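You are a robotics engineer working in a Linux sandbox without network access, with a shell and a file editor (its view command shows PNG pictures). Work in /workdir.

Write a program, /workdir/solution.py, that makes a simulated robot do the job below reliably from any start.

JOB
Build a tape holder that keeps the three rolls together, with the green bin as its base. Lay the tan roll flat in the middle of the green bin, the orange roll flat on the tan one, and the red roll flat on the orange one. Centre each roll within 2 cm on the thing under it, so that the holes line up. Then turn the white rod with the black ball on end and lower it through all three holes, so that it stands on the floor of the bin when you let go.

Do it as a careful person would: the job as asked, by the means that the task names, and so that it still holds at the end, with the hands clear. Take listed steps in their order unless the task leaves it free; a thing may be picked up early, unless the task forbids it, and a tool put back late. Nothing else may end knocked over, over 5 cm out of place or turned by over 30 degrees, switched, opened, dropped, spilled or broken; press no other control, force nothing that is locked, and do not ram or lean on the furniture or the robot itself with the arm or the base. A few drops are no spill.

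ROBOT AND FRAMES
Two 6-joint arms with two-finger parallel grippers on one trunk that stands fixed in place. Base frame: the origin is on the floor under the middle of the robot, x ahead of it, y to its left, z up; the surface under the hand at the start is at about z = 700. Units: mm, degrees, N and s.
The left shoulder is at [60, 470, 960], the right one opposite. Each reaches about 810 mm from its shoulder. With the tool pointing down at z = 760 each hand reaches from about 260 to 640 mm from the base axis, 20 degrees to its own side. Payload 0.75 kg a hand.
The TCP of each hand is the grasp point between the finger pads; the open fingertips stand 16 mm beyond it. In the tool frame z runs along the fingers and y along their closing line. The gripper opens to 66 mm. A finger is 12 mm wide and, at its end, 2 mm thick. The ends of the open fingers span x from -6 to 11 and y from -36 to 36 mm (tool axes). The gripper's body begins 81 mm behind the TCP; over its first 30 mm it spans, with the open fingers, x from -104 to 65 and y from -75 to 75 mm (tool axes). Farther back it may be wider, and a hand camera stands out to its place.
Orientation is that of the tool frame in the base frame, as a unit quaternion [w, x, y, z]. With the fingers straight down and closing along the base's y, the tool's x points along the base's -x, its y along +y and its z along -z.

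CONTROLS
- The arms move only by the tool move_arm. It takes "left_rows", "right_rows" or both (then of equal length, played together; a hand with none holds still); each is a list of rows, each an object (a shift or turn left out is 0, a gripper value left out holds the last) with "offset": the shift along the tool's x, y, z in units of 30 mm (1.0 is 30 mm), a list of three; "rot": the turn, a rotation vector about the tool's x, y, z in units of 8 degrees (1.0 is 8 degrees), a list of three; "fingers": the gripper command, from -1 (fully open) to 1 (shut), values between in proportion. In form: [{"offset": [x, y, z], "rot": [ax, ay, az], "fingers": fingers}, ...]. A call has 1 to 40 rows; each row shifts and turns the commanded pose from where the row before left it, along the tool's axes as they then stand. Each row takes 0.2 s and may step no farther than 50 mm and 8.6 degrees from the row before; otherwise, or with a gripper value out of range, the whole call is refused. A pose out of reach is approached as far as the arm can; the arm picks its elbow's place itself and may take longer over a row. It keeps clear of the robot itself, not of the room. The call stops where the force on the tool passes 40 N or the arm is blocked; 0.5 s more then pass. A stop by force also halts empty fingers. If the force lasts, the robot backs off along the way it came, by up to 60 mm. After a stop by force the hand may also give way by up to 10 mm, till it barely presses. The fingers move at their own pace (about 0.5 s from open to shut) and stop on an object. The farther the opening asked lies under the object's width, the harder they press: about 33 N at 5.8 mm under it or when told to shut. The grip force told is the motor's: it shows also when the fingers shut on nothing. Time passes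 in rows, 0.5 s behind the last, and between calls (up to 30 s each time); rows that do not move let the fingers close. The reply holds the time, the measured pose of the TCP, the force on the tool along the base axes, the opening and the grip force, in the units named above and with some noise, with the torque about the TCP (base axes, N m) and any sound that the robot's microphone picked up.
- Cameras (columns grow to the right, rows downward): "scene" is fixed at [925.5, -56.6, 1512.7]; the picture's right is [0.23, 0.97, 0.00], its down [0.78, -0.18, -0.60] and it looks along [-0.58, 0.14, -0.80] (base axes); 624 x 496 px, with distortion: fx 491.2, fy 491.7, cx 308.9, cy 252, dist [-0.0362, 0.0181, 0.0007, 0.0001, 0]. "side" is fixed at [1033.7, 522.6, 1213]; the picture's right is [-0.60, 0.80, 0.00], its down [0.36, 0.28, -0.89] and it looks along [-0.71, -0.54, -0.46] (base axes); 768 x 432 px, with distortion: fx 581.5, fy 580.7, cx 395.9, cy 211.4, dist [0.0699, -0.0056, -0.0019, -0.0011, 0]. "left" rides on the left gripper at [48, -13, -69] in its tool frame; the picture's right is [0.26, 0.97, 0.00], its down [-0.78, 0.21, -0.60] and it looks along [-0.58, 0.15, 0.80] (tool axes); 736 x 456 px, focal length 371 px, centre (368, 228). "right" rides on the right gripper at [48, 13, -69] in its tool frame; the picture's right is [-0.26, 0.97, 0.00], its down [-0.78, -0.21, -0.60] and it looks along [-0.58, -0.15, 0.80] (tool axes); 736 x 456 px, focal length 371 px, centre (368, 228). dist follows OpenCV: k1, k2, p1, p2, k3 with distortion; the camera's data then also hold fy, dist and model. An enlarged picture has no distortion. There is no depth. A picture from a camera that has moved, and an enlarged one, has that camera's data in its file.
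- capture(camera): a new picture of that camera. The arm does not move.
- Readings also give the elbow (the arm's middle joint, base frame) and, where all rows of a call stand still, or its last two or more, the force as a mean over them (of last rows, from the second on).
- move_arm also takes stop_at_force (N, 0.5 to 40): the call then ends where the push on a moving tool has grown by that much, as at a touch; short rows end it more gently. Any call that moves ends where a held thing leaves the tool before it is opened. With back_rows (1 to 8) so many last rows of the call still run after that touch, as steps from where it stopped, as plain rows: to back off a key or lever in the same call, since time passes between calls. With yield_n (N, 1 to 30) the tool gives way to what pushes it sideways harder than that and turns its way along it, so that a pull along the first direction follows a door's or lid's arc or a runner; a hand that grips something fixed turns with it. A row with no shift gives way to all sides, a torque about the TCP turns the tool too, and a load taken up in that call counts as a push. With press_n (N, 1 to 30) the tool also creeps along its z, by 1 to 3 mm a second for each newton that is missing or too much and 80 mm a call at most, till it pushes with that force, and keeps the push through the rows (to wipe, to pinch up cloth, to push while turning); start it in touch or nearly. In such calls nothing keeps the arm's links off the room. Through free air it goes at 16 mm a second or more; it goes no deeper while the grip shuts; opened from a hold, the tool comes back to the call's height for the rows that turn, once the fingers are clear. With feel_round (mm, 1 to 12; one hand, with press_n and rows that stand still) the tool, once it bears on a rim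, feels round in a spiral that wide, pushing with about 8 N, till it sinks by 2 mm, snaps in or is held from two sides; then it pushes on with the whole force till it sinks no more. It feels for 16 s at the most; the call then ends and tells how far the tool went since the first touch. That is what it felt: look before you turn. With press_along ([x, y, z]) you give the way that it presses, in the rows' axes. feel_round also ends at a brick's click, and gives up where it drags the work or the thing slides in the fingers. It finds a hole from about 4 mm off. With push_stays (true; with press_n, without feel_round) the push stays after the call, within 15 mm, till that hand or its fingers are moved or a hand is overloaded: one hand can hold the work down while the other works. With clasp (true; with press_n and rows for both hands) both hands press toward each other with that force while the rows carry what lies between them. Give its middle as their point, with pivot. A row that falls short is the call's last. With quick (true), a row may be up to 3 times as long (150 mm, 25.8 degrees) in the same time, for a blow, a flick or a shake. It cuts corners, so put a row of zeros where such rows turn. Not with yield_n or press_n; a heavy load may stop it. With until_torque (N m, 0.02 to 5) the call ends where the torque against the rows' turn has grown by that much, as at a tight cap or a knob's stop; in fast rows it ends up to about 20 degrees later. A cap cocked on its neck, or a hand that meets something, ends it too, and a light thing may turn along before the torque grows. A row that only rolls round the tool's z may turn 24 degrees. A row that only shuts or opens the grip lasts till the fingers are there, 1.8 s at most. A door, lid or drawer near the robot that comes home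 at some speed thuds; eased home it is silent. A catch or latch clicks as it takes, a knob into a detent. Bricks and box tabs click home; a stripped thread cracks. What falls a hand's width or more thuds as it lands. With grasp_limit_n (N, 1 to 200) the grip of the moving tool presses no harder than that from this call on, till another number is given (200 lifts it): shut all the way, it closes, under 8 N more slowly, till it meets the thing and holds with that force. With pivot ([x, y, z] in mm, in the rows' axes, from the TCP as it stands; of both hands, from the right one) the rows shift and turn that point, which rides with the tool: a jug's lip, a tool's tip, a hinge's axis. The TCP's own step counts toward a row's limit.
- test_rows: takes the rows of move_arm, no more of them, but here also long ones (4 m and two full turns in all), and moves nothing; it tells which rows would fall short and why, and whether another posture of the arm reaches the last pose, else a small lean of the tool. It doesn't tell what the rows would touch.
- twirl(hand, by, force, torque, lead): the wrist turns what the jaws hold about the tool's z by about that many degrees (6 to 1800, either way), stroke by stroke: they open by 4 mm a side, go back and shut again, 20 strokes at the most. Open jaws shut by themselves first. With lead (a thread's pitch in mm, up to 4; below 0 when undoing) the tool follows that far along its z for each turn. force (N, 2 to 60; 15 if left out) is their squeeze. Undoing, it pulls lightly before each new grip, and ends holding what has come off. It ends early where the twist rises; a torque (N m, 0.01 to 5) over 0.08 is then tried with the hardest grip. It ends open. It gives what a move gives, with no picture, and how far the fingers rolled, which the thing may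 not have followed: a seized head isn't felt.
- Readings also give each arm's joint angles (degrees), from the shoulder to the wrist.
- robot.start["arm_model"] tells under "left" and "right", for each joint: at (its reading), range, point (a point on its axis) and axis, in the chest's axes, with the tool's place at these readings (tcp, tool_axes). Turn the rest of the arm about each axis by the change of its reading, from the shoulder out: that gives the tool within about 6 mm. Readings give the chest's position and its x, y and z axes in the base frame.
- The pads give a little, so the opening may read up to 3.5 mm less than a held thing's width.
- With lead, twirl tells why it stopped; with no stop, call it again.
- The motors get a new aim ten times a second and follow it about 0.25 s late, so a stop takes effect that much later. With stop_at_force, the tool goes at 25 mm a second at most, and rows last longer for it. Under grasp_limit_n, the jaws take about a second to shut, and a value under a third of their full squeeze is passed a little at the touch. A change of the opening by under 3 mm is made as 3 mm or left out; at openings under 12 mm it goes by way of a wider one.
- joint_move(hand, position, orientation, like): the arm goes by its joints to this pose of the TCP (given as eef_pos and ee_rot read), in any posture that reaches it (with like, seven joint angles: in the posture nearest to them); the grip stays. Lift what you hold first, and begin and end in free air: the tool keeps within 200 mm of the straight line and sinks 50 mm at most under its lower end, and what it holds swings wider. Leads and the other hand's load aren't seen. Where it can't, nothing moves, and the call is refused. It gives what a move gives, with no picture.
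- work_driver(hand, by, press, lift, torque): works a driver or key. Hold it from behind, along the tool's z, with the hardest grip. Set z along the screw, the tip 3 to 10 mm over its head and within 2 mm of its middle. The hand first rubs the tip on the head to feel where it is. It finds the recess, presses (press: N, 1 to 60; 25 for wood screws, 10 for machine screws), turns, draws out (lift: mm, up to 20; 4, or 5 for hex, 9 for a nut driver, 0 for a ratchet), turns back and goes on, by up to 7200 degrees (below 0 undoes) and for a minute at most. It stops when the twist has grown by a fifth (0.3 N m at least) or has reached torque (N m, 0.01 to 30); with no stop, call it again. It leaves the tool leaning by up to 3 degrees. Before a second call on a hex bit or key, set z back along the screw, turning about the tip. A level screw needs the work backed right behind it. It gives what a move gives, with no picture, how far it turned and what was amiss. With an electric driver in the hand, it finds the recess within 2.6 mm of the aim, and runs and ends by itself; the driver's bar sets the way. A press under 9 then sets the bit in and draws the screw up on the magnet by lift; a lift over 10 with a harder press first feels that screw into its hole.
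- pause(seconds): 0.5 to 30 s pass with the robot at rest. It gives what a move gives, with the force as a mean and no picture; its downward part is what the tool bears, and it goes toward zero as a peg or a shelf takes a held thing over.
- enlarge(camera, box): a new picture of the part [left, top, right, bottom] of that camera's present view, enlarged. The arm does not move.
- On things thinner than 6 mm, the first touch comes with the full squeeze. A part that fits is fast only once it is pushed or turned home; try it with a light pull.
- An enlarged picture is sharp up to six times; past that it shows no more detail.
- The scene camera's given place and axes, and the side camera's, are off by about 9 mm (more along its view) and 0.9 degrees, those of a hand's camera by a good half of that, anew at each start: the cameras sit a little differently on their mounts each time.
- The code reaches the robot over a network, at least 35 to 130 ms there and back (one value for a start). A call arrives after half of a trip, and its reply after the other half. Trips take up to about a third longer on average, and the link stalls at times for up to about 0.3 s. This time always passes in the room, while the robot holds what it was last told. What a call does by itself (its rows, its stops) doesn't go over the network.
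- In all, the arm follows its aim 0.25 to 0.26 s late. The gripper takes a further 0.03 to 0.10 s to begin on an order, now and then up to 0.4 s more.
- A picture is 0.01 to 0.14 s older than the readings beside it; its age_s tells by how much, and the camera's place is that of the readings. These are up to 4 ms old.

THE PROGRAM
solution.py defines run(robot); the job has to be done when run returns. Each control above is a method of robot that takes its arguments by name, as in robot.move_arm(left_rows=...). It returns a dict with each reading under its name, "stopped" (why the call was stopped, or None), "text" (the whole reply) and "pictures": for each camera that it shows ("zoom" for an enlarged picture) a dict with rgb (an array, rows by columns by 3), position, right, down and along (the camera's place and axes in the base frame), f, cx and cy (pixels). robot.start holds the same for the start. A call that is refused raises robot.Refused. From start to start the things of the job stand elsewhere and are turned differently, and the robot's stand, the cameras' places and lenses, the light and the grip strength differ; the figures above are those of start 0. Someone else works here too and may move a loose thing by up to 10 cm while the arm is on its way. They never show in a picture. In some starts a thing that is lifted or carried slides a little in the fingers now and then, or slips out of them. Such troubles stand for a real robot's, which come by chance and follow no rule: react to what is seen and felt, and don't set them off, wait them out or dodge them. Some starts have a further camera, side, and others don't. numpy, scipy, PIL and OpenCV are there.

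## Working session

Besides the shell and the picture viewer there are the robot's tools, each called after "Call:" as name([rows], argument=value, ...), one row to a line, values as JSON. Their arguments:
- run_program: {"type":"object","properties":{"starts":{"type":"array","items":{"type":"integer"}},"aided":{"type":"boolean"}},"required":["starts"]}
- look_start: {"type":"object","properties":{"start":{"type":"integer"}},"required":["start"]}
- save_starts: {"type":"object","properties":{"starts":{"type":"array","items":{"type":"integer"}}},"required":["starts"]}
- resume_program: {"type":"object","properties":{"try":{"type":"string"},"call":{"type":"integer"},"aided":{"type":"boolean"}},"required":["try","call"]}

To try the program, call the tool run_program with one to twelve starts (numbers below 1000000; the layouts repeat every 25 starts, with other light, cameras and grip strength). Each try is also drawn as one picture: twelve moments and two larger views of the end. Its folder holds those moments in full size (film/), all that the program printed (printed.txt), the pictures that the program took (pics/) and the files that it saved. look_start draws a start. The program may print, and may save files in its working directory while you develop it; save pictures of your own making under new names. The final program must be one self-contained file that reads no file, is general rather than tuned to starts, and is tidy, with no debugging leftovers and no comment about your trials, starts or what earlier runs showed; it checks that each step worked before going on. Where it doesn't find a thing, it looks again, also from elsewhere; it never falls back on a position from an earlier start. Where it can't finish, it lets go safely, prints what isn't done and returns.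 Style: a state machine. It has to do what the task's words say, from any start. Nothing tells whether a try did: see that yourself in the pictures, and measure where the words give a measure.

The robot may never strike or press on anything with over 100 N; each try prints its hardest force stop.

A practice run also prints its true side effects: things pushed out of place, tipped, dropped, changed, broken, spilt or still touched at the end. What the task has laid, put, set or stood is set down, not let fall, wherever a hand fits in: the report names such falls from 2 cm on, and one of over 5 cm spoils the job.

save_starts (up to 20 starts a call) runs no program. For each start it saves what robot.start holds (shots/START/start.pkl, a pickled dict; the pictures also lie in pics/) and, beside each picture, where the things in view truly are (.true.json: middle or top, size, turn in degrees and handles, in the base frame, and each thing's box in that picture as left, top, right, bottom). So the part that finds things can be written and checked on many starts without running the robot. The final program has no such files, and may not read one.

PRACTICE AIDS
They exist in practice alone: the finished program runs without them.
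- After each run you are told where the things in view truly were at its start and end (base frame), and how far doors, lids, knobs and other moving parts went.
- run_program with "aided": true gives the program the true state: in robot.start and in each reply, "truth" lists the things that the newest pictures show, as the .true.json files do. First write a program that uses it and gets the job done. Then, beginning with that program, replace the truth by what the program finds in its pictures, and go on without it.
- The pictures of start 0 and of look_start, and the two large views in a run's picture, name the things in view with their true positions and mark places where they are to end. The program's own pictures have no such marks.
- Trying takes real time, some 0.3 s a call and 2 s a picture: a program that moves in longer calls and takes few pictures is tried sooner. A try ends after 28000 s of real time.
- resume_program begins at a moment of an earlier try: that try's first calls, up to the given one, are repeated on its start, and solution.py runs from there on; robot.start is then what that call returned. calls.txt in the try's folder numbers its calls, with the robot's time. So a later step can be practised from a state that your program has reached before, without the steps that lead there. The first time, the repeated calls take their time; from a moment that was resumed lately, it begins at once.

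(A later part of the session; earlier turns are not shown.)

```bash
cd /workdir && wc -l src/*.py && cat src/a_geometry.py src/b_views.py src/c_things.py
```

```text
  122 src/a_geometry.py
  108 src/b_views.py
  268 src/c_things.py
  140 src/d_fit.py
   79 src/e_find.py
   47 src/f_chain.py
  134 src/g_arm.py
  324 src/h_world.py
  401 src/i_plan.py
  309 src/j_job.py
 1932 total
"""Stacks three tape rolls in the green bin and stands the rod in their holes.

Things are found by fitting their outlines to the pictures. The same fits tell where the soft
arms truly are and how a thing sits in the fingers. A state machine (Job) moves one thing at a time.
"""
import collections
import contextlib
import copy
import enum
import functools
import itertools

import cv2
import numpy as np
from scipy.spatial.transform import Rotation

TABLE_Z = 700.0
UP = np.array([0.0, 0.0, 1.0])
DOWN = np.diag([-1.0, 1.0, -1.0])  # The tool's axes with the fingers straight down.
HANDS = ("left", "right")


# ---------------------------------------------------------------- geometry
# A pose is a 4 x 4 matrix. Lengths are in mm, angles in degrees.

def unit(v):
    v = np.asarray(v, float)
    return v / (np.linalg.norm(v, axis=-1, keepdims=True) + 1e-12)


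def heading(angle):
    return np.array([np.cos(np.radians(angle)), np.sin(np.radians(angle)), 0.0])


def bearing(v):
    return np.degrees(np.arctan2(v[1], v[0]))


def wrap(angle, period=360.0):
    return (angle + period / 2) % period - period / 2


def angle_between(a, b):
    return np.degrees(np.arccos(np.clip(unit(a) @ unit(b), -1, 1)))


def turn(vector):
    """The rotation matrix of a rotation vector."""
    return cv2.Rodrigues(np.radians(np.asarray(vector, float)))[0]


def about_y(angle):
    c, s = np.cos(np.radians(angle)), np.sin(np.radians(angle))
    return np.array([[c, 0, s], [0, 1, 0], [-s, 0, c]])


def about_z(angle):
    c, s = np.cos(np.radians(angle)), np.sin(np.radians(angle))
    return np.array([[c, -s, 0], [s, c, 0], [0, 0, 1]])


def turn_vector(matrix):
    return Rotation.from_matrix(matrix).as_rotvec(degrees=True)


def turn_onto(a, b):
    """The smallest rotation that takes direction a to direction b."""
    return turn(unit(np.cross(a, b)) * angle_between(a, b))


def pose(position=(0, 0, 0), axes=None):
    result = np.eye(4)
    result[:3, 3] = position
    if axes is not None:
        result[:3, :3] = axes
    return result


def inverse(frame):
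    return pose(-frame[:3, :3].T @ frame[:3, 3], frame[:3, :3].T)


def to_world(frame, points):
    return np.asarray(points, float) @ frame[:3, :3].T + frame[:3, 3]


def to_local(frame, points):
    return (np.asarray(points, float) - frame[:3, 3]) @ frame[:3, :3]


def moved(frame, shift=(0, 0, 0), rotation=(0, 0, 0)):
    """The pose shifted, and turned about its own origin, along the world's axes."""
    return pose(frame[:3, 3] + shift, turn(rotation) @ frame[:3, :3])


def raised(frame, height):
    return pose(frame[:3, 3] + height * UP, frame[:3, :3])


def backed(tool, distance):
    """The tool's pose drawn back along its fingers."""
    return tool @ pose(-distance * UP)


def difference(a, b):
    """The shift and the rotation vector that lead from pose b to pose a."""
    return np.r_[a[:3, 3] - b[:3, 3], turn_vector(a[:3, :3] @ b[:3, :3].T)]


def apart(a, b):
    """The distance between two points, seen from above."""
    return np.hypot(a[0] - b[0], a[1] - b[1])


def blend(a, b, share):
    step = difference(b, a) * share
    return moved(a, step[:3], step[3:])


def ramp(x, low, high):
    return np.clip((x - low) / (high - low), 0.0, 1.0)


# ---------------------------------------------------------------- pictures

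TABLE_COLOUR = np.array([0.59, 0.925, 1.0])
# Hue ramps up between the first two numbers and down between the next two;
# the last two are the ramp of the saturation.
HUES = {
    "red": (-28, -18, 10, 16, 0.18, 0.30),
    "orange": (11, 17, 33, 39, 0.22, 0.34),
    "tan": (32, 38, 66, 85, 0.14, 0.26),
    "warm": (-28, -18, 66, 85, 0.16, 0.28),
    "green": (105, 122, 158, 172, 0.25, 0.40),
    "bin": (115, 128, 148, 154, 0.30, 0.45),
    "table": (170, 180, 205, 220, 0.12, 0.22),
    "shadow": (75, 90, 205, 220, 0.32, 0.38),
}


def colour_balance(rgb, gains=(1, 1, 1)):
    """Channel gains that take a camera's colour cast out, judged by the table if that is in view."""
    small = rgb[::4, ::4].astype(np.float32) / 255
    hue, sat, val = cv2.split(cv2.cvtColor(small, cv2.COLOR_RGB2HSV))
    table = (hue > 176) & (hue < 206) & (sat > 0.2) & (sat < 0.6) & (val > 0.4) & (val < 0.97)
    if table.mean() < 0.04:
        return np.float32(gains)
    gains = TABLE_COLOUR / np.median(small[table], axis=0)
    return np.clip(gains / gains[1], 0.85, 1.18).astype(np.float32)


def camera_pose(picture):
    axes = np.array([picture["right"], picture["down"], picture["along"]], float).T
    return pose(picture["position"], Rotation.from_matrix(axes).as_matrix())


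class Body:
    """Anything with a pose that a fit may adjust."""

    def __init__(self, frame):
        self.pose = np.array(frame, float)

    @property
    def position(self):
        return self.pose[:3, 3]


class View:
    """A picture whose camera sits at `mount` on `body`."""

    def __init__(self, picture, body, gains, mount=None):
        self.body, self.gains = body, gains
        self.mount = np.eye(4) if mount is None else mount
        self.focal = np.array([picture["f"], picture.get("fy", picture["f"])], float)
        self.centre = np.array([picture["cx"], picture["cy"]], float) - 0.5
        self.dist = picture.get("dist")
        raw = np.asarray(picture["rgb"], np.float32) / 255
        self.rgb = cv2.GaussianBlur(raw, (0, 0), 0.8) * gains
        self.size = np.array(self.rgb.shape[1::-1])
        self.maps = {}

    @property
    def camera(self):
        return self.body.pose @ self.mount

    def project(self, points):
        local = to_local(self.camera, points)
        flat = local[..., :2] / np.maximum(local[..., 2:], 1.0)
        if self.dist is not None:
            k1, k2, p1, p2, k3 = self.dist
            x, y = np.moveaxis(np.clip(flat, -1.5, 1.5), -1, 0)
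            r = x * x + y * y
            s = 1 + r * (k1 + r * (k2 + r * k3))
            flat = np.stack([x * s + 2 * p1 * x * y + p2 * (r + 2 * x * x),
                             y * s + 2 * p2 * x * y + p1 * (r + 2 * y * y)], -1)
        return flat * self.focal + self.centre

    def depth(self, points):
        return to_local(self.camera, points)[..., 2]

    def shows(self, points, margin=3):
        pixels = self.project(points)
        inside = np.all((pixels > margin) & (pixels < self.size - 1 - margin), axis=-1)
        return inside & (self.depth(points) > 15)

    def likeness(self, colour):
        """For each pixel, how well it matches the named colour, from 0 to 1."""
        if colour not in self.maps:
            hue, sat, val = cv2.split(cv2.cvtColor(self.rgb, cv2.COLOR_RGB2HSV))
            if colour in ("white", "grey"):
                match = ramp(-sat, -0.28, -0.16) * ramp(val, 0.38, 0.55)
            elif colour == "black":
                match = ramp(-val, -0.42, -0.28) * ramp(-sat * val, -0.16, -0.10) * (1 - self.likeness("shadow"))
            else:
                a, b, c, d, pale, strong = HUES[colour]
                hue = np.where(hue > 300, hue - 360, hue)
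                match = (ramp(hue, a, b) * ramp(-hue, -d, -c) * ramp(sat, pale, strong)
                         * ramp(sat * val, 0.03, 0.07))
            self.maps[colour] = match.astype(np.float32)
        return self.maps[colour]

    def amount(self, colour, points):
        """How much of the colour the picture shows at those of the points that it takes in."""
        pixels = self.project(points)[self.shows(points)]
        return self.sample(self.likeness(colour), pixels[None]).mean() if len(pixels) else 0.0

    @staticmethod
    def sample(image, pixels, border=cv2.BORDER_REPLICATE):
        return cv2.remap(image, pixels.astype(np.float32), None, cv2.INTER_LINEAR, borderMode=border)


# ---------------------------------------------------------------- the things

def box_gap(offsets, half):
    """The distance from a box about the origin; below 0 inside it."""
    beyond = abs(offsets) - half
    return np.linalg.norm(np.maximum(beyond, 0), axis=-1) + np.minimum(beyond.max(-1), 0)


def ring_gap(points, inner, outer, low, high, axis=2):
    """The distance from a hollow cylinder about one of the axes; below 0 inside it."""
    radius = np.linalg.norm(np.delete(points, axis, -1), axis=-1)
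    offsets = np.stack([radius - (inner + outer) / 2, points[..., axis] - (low + high) / 2], -1)
    return box_gap(offsets, [(outer - inner) / 2, (high - low) / 2])


def circle(count):
    return np.array([heading(angle) for angle in np.arange(count) * 360 / count])


def rectangle(half, z):
    unit_square = [p for s in np.linspace(-1, 1, 9) for p in ((s, -1, 1), (s, 1, 1), (-1, s, 1), (1, s, 1))]
    return np.array(unit_square) * [*half, z]


class Edges:
    """Points on a thing's edges, with the edges' directions and the way to their coloured side."""

    def __init__(self):
        self.parts = []

    def add(self, points, along, inward, colour, crease=False, keep=True):
        """A crease is a fold within the colour that is brighter on the inward side."""
        points = np.asarray(points, float)
        keep = np.broadcast_to(keep, len(points))
        self.parts.append([np.broadcast_to(a, points.shape)[keep] for a in (points, along, inward)]
                          + [np.full(keep.sum(), colour, "U8"), np.full(keep.sum(), crease)])

    def line(self, a, b, count, inward, colour, crease=False):
        a, b = np.asarray(a, float), np.asarray(b, float)
        share = (np.arange(count)[:, None] + 0.5) / count
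        self.add(a + share * (b - a), unit(b - a), inward, colour, crease)

    def flanks(self, eye, axis, radius, low, high, count, colour):
        """The two straight outlines of a cylinder about `axis` through the origin."""
        across = eye - (eye @ axis) * axis
        if np.linalg.norm(across) < 1.1 * radius:
            return
        cos = radius / np.linalg.norm(across)
        for side in (-1, 1):
            out = cos * unit(across) + side * np.sqrt(1 - cos * cos) * np.cross(axis, unit(across))
            self.line(radius * out + low * axis, radius * out + high * axis, count, -out, colour)

    def arrays(self):
        return [np.concatenate(column) for column in zip(*self.parts)]


class Thing(Body):
    """A thing of the job. In its own frame it tells:

    edges(eye): the edges that can be seen from there.
    gap(points): how far the points are from it.
    marks(): colours, with points where a picture shows them (weight over 0) or doesn't.
    coloured_right(view): whether the picture shows its colours where it is thought to be.
    rest is the height of its origin over what it lies on; yaws are the turns that look different
    when it lies flat; tilts are those it may have after a fall; hull is points that enclose it.
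    """

    AXIS = UP

    def __init__(self):
        super().__init__(np.eye(4))
        self.found = self.handled = self.laid = False

    @property
    def axis(self):
        return self.pose[:3, :3] @ self.AXIS

    @property
    def tilt(self):
        """How far it is from lying flat."""
        return 90 - abs(90 - angle_between(self.axis, UP))

    @property
    def points(self):
        return to_world(self.pose, self.hull)

    def lies_on(self, base, slack=5.0):
        """Whether no part of its underside is more than `slack` off that height."""
        return abs(self.position[2] - self.rest - base) + self.radius * np.sin(np.radians(self.tilt)) < slack

    def level(self, base):
        """Takes it to lie flat at that height."""
        axes = turn_onto(self.axis, self.flat_axis(self.axis)) @ self.pose[:3, :3]
        self.pose = pose([*self.position[:2], base + self.rest], axes)

    @staticmethod
    def flat_axis(axis):
        """The nearest direction that its axis has when it lies flat."""
        return UP if axis[2] >= 0 else -UP

    def distance(self, points):
        return self.gap(to_local(self.pose, points))


class Roll(Thing):
    """A roll of tape; its z is its axis and its origin its middle."""

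    OUTER, CORE, HOLE, WALL_MIDDLE = 54.7, 40.8, 38.0, 44.6
    radius, yaws, tilts = 55.0, range(1), (14, 28, 55, 90)

    def __init__(self, colour, height):
        super().__init__()
        self.name, self.colour, self.rest = colour + " roll", colour, height / 2
        self.hull = np.vstack([self.OUTER * circle(16) + z * UP for z in (-self.rest, 0, self.rest)])

    def edges(self, eye):
        out = circle(72 if np.linalg.norm(eye) > 160 else 180)
        along = np.cross(UP, out)
        face = UP * self.rest * np.sign(eye[2])
        side_seen = np.sum(unit(eye - self.OUTER * out) * out, axis=1)
        edges = Edges()
        edges.add(self.OUTER * out - face, along, face, "warm", keep=side_seen > 0.05)
        edges.flanks(eye, UP, self.OUTER, 3 - self.rest, self.rest - 3, 8, "warm")
        if abs(eye[2]) > self.rest + 8:
            edges.add(self.CORE * out + face, along, out, "warm")
            edges.add(self.OUTER * out + face, along, -out, "warm", keep=side_seen < -0.02)
            edges.add(self.OUTER * out + face, along, -out, "warm", True, keep=side_seen > 0.1)
        else:
            edges.add(self.OUTER * out + face, along, -face, "warm", keep=side_seen > 0.05)
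        return edges

    def gap(self, points):
        return ring_gap(points, self.HOLE, self.OUTER, -self.rest, self.rest)

    def marks(self):
        ring, top = circle(24), self.rest * UP
        return [(self.colour, 47 * ring + top, 0.6), (self.colour, 52 * ring, 0.4),
                ("warm", 22 * ring + top, -0.4), ("warm", 70 * ring + top, -0.4)]

    def coloured_right(self, view):
        out = circle(36)
        points = to_world(self.pose, np.r_[self.OUTER * out - UP * self.rest / 2, 50 * out])
        amounts = {colour: view.amount(colour, points) for colour in ("tan", "orange", "red")}
        return amounts[self.colour] >= max(0.12, *amounts.values())


class Bin(Thing):
    """The open bin; its x is its long axis and its origin the middle of its underside."""

    LIP, BODY, INSIDE = np.array([85.8, 65.8]), np.array([79.7, 59.7]), np.array([75.0, 55.0])
    RIM_Z, LIP_Z, FLOOR_Z = 59.5, 46.5, 6.3
    name, radius, rest, yaws, tilts = "green bin", 108.0, 0.0, range(0, 180, 10), ()
    hull = np.array(list(itertools.product((-LIP[0], LIP[0]), (-LIP[1], LIP[1]), (0, RIM_Z))))

    def edges(self, eye):
        edges = Edges()
        for axis, sign in itertools.product((0, 1), (-1, 1)):
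            out, along = np.eye(3)[axis] * sign, np.eye(3)[1 - axis]
            if eye @ out < self.LIP[axis]:
                levels = [(self.LIP, self.RIM_Z - 0.6, -out, "bin", False)]
            else:
                levels = [(self.BODY, 0.5, UP, "green", False), (self.LIP, self.LIP_Z, UP, "green", True)]
            if eye @ out < self.INSIDE[axis] - 25:
                levels += [(self.INSIDE, self.RIM_Z - 0.8, out, "green", True),
                           (self.INSIDE, self.FLOOR_Z, -out, "green", True)]
            for half, z, *look in levels:
                middle, reach = out * half[axis] + UP * z, along * (half[1 - axis] - 7)
                edges.line(middle - reach, middle + reach, 22 if axis else 16, *look)
        for sx, sy in itertools.product((-1, 1), repeat=2):
            corner = np.r_[(self.BODY - 0.3) * (sx, sy), 0]
            if (eye[0] * sx > self.BODY[0]) != (eye[1] * sy > self.BODY[1]):
                edges.line(corner + 4 * UP, corner + 40 * UP, 6, -corner, "green")
        return edges

    def gap(self, points):
        def block(half, low, high):
            return box_gap(points - UP * (low + high) / 2, np.r_[half, (high - low) / 2])

        outside = np.minimum(block(self.BODY, 0, self.RIM_Z), block(self.LIP, self.LIP_Z, self.RIM_Z))
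        return np.maximum(outside, -block(self.INSIDE, self.FLOOR_Z, 400))

    def marks(self):
        return [("bin", rectangle(self.LIP - 6, self.RIM_Z), 0.6), ("bin", rectangle(self.BODY - 6, 0), 0.4),
                ("bin", rectangle(self.LIP + 12, self.RIM_Z), -0.5), ("bin", rectangle(self.BODY + 14, 0), -0.5)]

    def coloured_right(self, view):
        return view.amount("green", to_world(self.pose, rectangle(self.LIP - 5, self.RIM_Z))) > 0.3


class Rod(Thing):
    """The rod; its x points from the yoke to the ball and its origin is its middle."""

    HALF, TUBE, BALL, BALL_X, YOKE, YOKE_X = 100.0, 12.7, 21.0, 82.0, 27.0, -58.0
    AXIS = np.array([1.0, 0, 0])
    name, radius, rest, yaws, tilts = "rod", 105.0, 21.0, range(0, 360, 8), (-30, -15, 15, 30, 50, 70, 90)
    hull = np.vstack([np.roll(circle(8), 1, axis=1) * radius + [x, 0, 0] for x, radius in
                      ((-100, 21), (-60, 21), (-20, 13), (20, 13), (55, 13), (82, 21), (100, 13))])

    @property
    def tilt(self):
        return abs(90 - angle_between(self.axis, UP))

    @staticmethod
    def flat_axis(axis):
        return unit(axis * [1, 1, 0])

    def level(self, base):
        self.pose = pose([*self.position[:2], base + self.rest], about_z(bearing(self.axis)))

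    def point(self, x):
        return self.position + x * self.axis

    def edges(self, eye):
        axis, edges = self.AXIS, Edges()
        edges.flanks(eye, axis, self.TUBE, self.YOKE_X + 6, self.BALL_X - 22, 30, "white")
        middle = axis * self.BALL_X
        look = unit(eye - middle)
        cos = self.BALL / max(np.linalg.norm(eye - middle), 1.1 * self.BALL)
        first = unit(np.cross(look, axis + 1e-3))
        ring = circle(48) @ np.array([first, np.cross(look, first), look])
        out = cos * look + np.sqrt(1 - cos * cos) * ring
        edges.add(middle + self.BALL * out, np.cross(look, ring), -ring, "black", keep=abs(out[:, 0]) < 0.72)
        if unit(eye - axis * self.HALF)[0] > (0.15 if np.linalg.norm(eye - middle) < 250 else 0.4):
            out = np.roll(circle(32), 1, axis=1)
            end = np.where(out @ eye > self.TUBE, self.HALF - 1.3, self.HALF)[:, None] * axis
            edges.add(end + self.TUBE * out, np.cross(axis, out), -out, "grey")
        return edges

    def gap(self, points):
        tube = ring_gap(points, -self.TUBE, self.TUBE, -self.HALF, self.HALF, axis=0)
        yoke = ring_gap(points, -self.YOKE, self.YOKE - 3, -self.HALF, self.YOKE_X, axis=0)
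        ball = np.linalg.norm(points - [self.BALL_X, 0, 0], axis=-1) - self.BALL
        return np.minimum.reduce([tube, yoke, np.maximum(ball, points[..., 0] - self.HALF)])

    def marks(self):
        line = np.linspace(-50, 50, 14)[:, None] * self.AXIS
        return [("white", line, 0.65), ("black", (self.BALL_X - 3) * self.AXIS + 9 * circle(6), 0.35),
                ("white", np.r_[line + [0, 36, 0], line - [0, 36, 0]], -0.65)]

    def coloured_right(self, view):
        tube = np.split(self.point(np.linspace(-50, 58, 18)[:, None]), 3)
        ball = to_world(self.pose, 15 * np.roll(circle(12), 1, axis=1) + [self.BALL_X - 4, 0, 0])
        return (max(view.amount("white", part) for part in tube) > 0.35
                and (view.amount("black", ball) > 0.4 or not view.shows(ball).all()))


class Fingers(Thing):
    """The outlines of the two fingers as the hand's own camera sees them, in the tool frame."""

    name, radius = "fingers", 80.0

    def __init__(self, opening):
        super().__init__()
        self.opening = opening

    def edges(self, eye):
        edges = Edges()
        for side in (-1, 1):
            y = side * self.opening / 2
            edges.line([8.5, y + side * 1.45, 16], [17.1, y + side * 15.6, -29], 20, [-1, -side, 0], "black")
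            edges.line([-1.3, y, 16], [8.5, y, 16], 8, [0, side, -1], "black")
            edges.line([-1.3, y, 16], [-12.1, y, -29], 20, [1, side, 0], "black")
        return edges

    def gap(self, points):
        return np.ones(points.shape[:-1])
```

```bash
cd /workdir && cat src/d_fit.py src/e_find.py
```

```text
# ---------------------------------------------------------------- fitting models to pictures

def hidden(points, eye, solids):
    """Which of the points have one of the solids between them and the eye."""
    steps = np.r_[np.arange(3, 120, 3.0), np.arange(120, 420, 10.0)]
    rays = points[:, None] + unit(eye - points)[:, None] * steps[:, None]
    before = steps < np.linalg.norm(eye - points, axis=1)[:, None]
    blocked = np.zeros(len(points), bool)
    for solid in solids:
        if np.linalg.norm(solid.position - points.mean(0)) < 400 + solid.radius:
            blocked |= np.any((solid.distance(rays) < -1) & before, axis=1)
    return blocked


class Match:
    """The edges that a picture shows near where a thing's model puts them."""

    def __init__(self, view, thing, reach, others=()):
        self.view, self.thing = view, thing
        eye = view.camera[:3, 3]
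        local, along, inward, colours, creases = thing.edges(to_local(thing.pose, eye)).arrays()
        points = to_world(thing.pose, local)
        keep = view.shows(points, 5)
        if keep.any():
            keep[keep] = ~hidden(points[keep], eye, [thing, *(o for o in others if o is not thing)])
        local, along, inward, colours, creases, points = (
            a[keep] for a in (local, along, inward, colours, creases, points))
        pixels = view.project(points)
        tangent = unit(view.project(to_world(thing.pose, local + 0.5 * along)) - pixels)
        normal = tangent @ [[0, 1], [-1, 0]]
        inside = view.project(to_world(thing.pose, local + 0.5 * unit(inward))) - pixels
        normal *= -np.sign(np.sum(normal * inside, axis=1))[:, None]
        scale = view.focal[0] / view.depth(points)
        offset, found = np.zeros(len(points)), np.zeros(len(points), bool)
        for colour in set(colours):
            some = colours == colour
            offset[some], found[some] = self.search(
                pixels[some], normal[some], reach * scale[some] + 1.5, colour, creases[some])
        covered = np.zeros(len(points), bool)  # By a finger or an arm, which are black.
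        if len(points):
            dark = view.sample(view.likeness("black"), (pixels + 2 * normal)[None])[0] > 0.5
            covered = dark & (colours != "grey")
        self.expected = int(np.sum(found | ~covered))
        self.local, self.normal, self.scale = local[found], normal[found], scale[found]
        self.target = (pixels + offset[:, None] * normal)[found]
        self.crease = creases[found]

    def search(self, pixels, normal, reach, colour, crease):
        """Along each normal, the offset of the edge that best fits the colours on its two sides."""
        view, gap = self.view, 3
        width = int(min(reach.max(), 110)) + gap + 1
        offsets = np.arange(-width, width + 1.0)
        line = pixels[:, None] + offsets[:, None] * normal[:, None]
        sideways = 1.5 * (normal @ [[0, 1], [-1, 0]])[:, None]

        def profile(image):
            return sum(view.sample(image, line + k * sideways) for k in (-1, 0, 1)) / 3

        rgb, like = profile(view.rgb), profile(view.likeness(colour))
        slope = np.linalg.norm(np.gradient(rgb, axis=1), axis=2)
        inner, outer = np.roll(like, gap, 1), np.roll(like, -gap, 1)
        light = rgb.sum(2) + 0.1
        darkening = 1 - np.roll(light, -gap, 1) / np.roll(light, gap, 1)
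        fold = np.minimum(inner, outer) * ramp(darkening, 0.03, 0.3) * 0.7 * (reach < 16)[:, None]
        if colour == "bin":  # The floor behind the rim is green too, and not always of a bluer kind.
            inner = np.roll(profile(view.likeness("green")), gap, 1)
            outer *= 1 - 0.4 * ramp(abs(darkening), 0.1, 0.3)
        outline = inner * (1 - outer)
        if colour == "green":  # The bin's label begins right under its lip.
            fold = np.maximum(fold, outline)
        score = np.where(crease[:, None], fold, outline) * ramp(slope, 0.004, 0.02)
        if colour not in ("black", "grey"):  # Where a black finger covers a thing, that isn't its edge.
            score *= 1 - np.roll(profile(view.likeness("black")), -gap - 1, 1)
        peak = (slope >= np.roll(slope, 1, 1)) & (slope > np.roll(slope, -1, 1))
        seen = np.all((line > gap) & (line < view.size - 1 - gap), axis=2)
        score *= peak & seen & (abs(offsets) <= np.minimum(reach, width - gap - 1)[:, None])
        rank = score * np.sqrt(slope) * (1 - 0.5 * (offsets / reach[:, None]) ** 2) * (score > 0.15)
        best = np.clip(np.argmax(rank, axis=1), 1, len(offsets) - 2)
        rows = np.arange(len(pixels))
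        a, b, c = (slope[rows, best + k] for k in (-1, 0, 1))
        fine = np.clip(0.5 * (a - c) / np.minimum(a - 2 * b + c, -1e-9), -0.5, 0.5)
        return offsets[best] + fine, rank[rows, best] > 0

    def errors(self):
        """How far each found edge lies outside the model's, in mm at the thing."""
        pixels = self.view.project(to_world(self.thing.pose, self.local))
        return np.sum((self.target - pixels) * self.normal, axis=1) / self.scale

    def slopes(self, body):
        """How the model's edges move outward as the body shifts and turns."""
        points = to_world(self.thing.pose, self.local)
        camera = self.view.camera
        local = to_local(camera, points)
        sight = np.c_[self.normal, -np.sum(self.normal * local[:, :2], axis=1) / local[:, 2]]
        push = sight @ camera[:3, :3].T
        sign = (body is self.thing) - (body is self.view.body)
        return sign * np.c_[push, np.radians(np.cross(points - body.position, push))]

    def good(self):
        return int(np.sum(abs(self.errors()) < 0.6 + 1.0 / self.scale))


class Fit:
    """Adjusts the poses of the `free` bodies till the models' edges lie on the pictures' edges.

    sights: pairs of a view and a thing in it. free: for each body, how far it may be off
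    (three shifts and three turns along the world's axes). reaches: how far to search, by turns.
    """

    def __init__(self, sights, free, reaches, others=()):
        self.before = {body: body.pose for body in free}
        stiffness = 1 / np.concatenate([np.asarray(free[body], float) for body in free]) ** 2
        for reach in reaches:
            self.matches = [Match(view, thing, reach, others) for view, thing in sights]
            for narrowing in (1.0, 0.5, 0.25, 0.15):
                system = np.diag(stiffness)
                pull = stiffness * np.concatenate([difference(self.before[body], body.pose) for body in free])
                for match in self.matches:
                    errors = match.errors()
                    noise = 0.3 + 0.5 / match.scale
                    spread = np.maximum(noise, reach * narrowing)
                    weights = 1 / (1 + (errors / spread) ** 2) ** 2 / (noise * spread) / 6
                    slopes = np.hstack([match.slopes(body) for body in free])
                    system += slopes.T @ (slopes * weights[:, None])
                    pull += slopes.T @ (errors * weights)
                for body, step in zip(free, np.linalg.solve(system, pull).reshape(-1, 6)):
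                    body.pose = moved(body.pose, step[:3], step[3:])

    def share(self):
        """The share of the models' edge points that lie on edges of the pictures."""
        return sum(m.good() for m in self.matches) / max(sum(m.expected for m in self.matches), 1)

    def merit(self):
        return sum(m.good() ** 2 / max(m.expected, 1) for m in self.matches)

    def witnesses(self, thing, share=0.45):
        """The views that show the thing's edges where it is now thought to be."""
        return [m.view for m in self.matches if m.thing is thing and m.good() >= max(20, share * m.expected)]


# ---------------------------------------------------------------- finding things

CELL = 4.0
GRID = np.stack(np.meshgrid(np.arange(100, 900, CELL), np.arange(-720, 720, CELL), indexing="ij"), -1)
HELD_STILL = 1e-3


def from_above(view, colour, z):
    """The colour's likeness at each cell of the grid, in the level plane at height z."""
    points = np.dstack([GRID, np.full(GRID.shape[:2], z)])
    pixels = np.where(view.shows(points, 0)[..., None], view.project(points), -9)
    return view.sample(view.likeness(colour), pixels, cv2.BORDER_CONSTANT)


def table_area(view):
    """The cells within the outline of the table, as far as the picture shows it."""
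    table = cv2.morphologyEx((from_above(view, "table", TABLE_Z) > 0.5).astype(np.uint8),
                             cv2.MORPH_OPEN, np.ones((9, 9)))
    area = np.zeros_like(table)
    count, labels, stats, _ = cv2.connectedComponentsWithStats(table)
    if count > 1:
        large = 1 + np.flatnonzero(stats[1:, cv2.CC_STAT_AREA] > 0.15 * stats[1:, cv2.CC_STAT_AREA].max())
        cv2.fillConvexPoly(area, cv2.convexHull(cv2.findNonZero(np.isin(labels, large).astype(np.uint8))), 1)
    return area


def likely_poses(thing, view, base=TABLE_Z, count=5, askew=False):
    """The poses in which the picture looks most as if the thing lay, flat or askew, at the height `base`."""
    if askew:
        attitudes = [about_z(yaw) @ about_y(-tilt) for yaw in range(0, 360, 15) for tilt in thing.tilts]
    else:
        attitudes = [about_z(yaw) for yaw in thing.yaws]
    area = table_area(view)
    area = cv2.erode(area, np.ones((19, 19))) if isinstance(thing, Bin) else cv2.dilate(area, np.ones((25, 25)))
    border, (rows, columns), peaks = 36, area.shape, []

    @functools.cache
    def layer(colour, level):
        return np.pad(from_above(view, colour, base + 6 * level), border)

    for axes in attitudes:
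        height = -(thing.hull @ axes[2]).min()
        score = np.zeros(area.shape, np.float32)
        for colour, points, weight in thing.marks():
            for i, j, level in np.round((points @ axes.T + height * UP) / [CELL, CELL, 6]).astype(int):
                score += weight / len(points) * layer(colour, level)[border + i:, border + j:][:rows, :columns]
        score *= area
        for _ in range(count):
            i, j = np.unravel_index(score.argmax(), score.shape)
            peaks.append((score[i, j], pose([*GRID[i, j], base + height], axes)))
            cv2.circle(score, (int(j), int(i)), 6, 0, cv2.FILLED)
    poses = []
    peaks.sort(key=lambda peak: -peak[0])
    for score, guess in peaks:
        if len(poses) < count and score > max(0.15, 0.5 * peaks[0][0]) and all(
                apart(guess[:3, 3], p[:3, 3]) > 25 or np.linalg.norm(difference(guess, p)[3:]) > 25 for p in poses):
            poses.append(guess)
    return poses


def doubt_of(thing, shift, angle):
    """How far a fit may move the thing. What lies flat stays flat."""
    if thing.tilt < 0.1:
        return [shift, shift, HELD_STILL, HELD_STILL, HELD_STILL, angle]
    return [shift] * 3 + [angle] * 3


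def best_fit(thing, views, guesses, others, doubt=None, reaches=(16, 8, 4, 2)):
    """Fits the thing from each guess and leaves it in the best sound pose. Gives that fit's share, or 0."""
    best, known = (0.0, 0.0, thing.pose), thing.position
    for guess in guesses:
        thing.pose = guess
        fit = Fit([(view, thing) for view in views], {thing: doubt or doubt_of(thing, 30, 20)}, reaches, others)
        stayed = np.linalg.norm(thing.position - known) < 20  # Elsewhere, its colours have to tell it from others.
        if fit.merit() > best[0] and any(stayed or thing.coloured_right(view) for view in fit.witnesses(thing)):
            best = fit.merit(), fit.share(), thing.pose
    thing.pose = best[2]
    return best[1]
```

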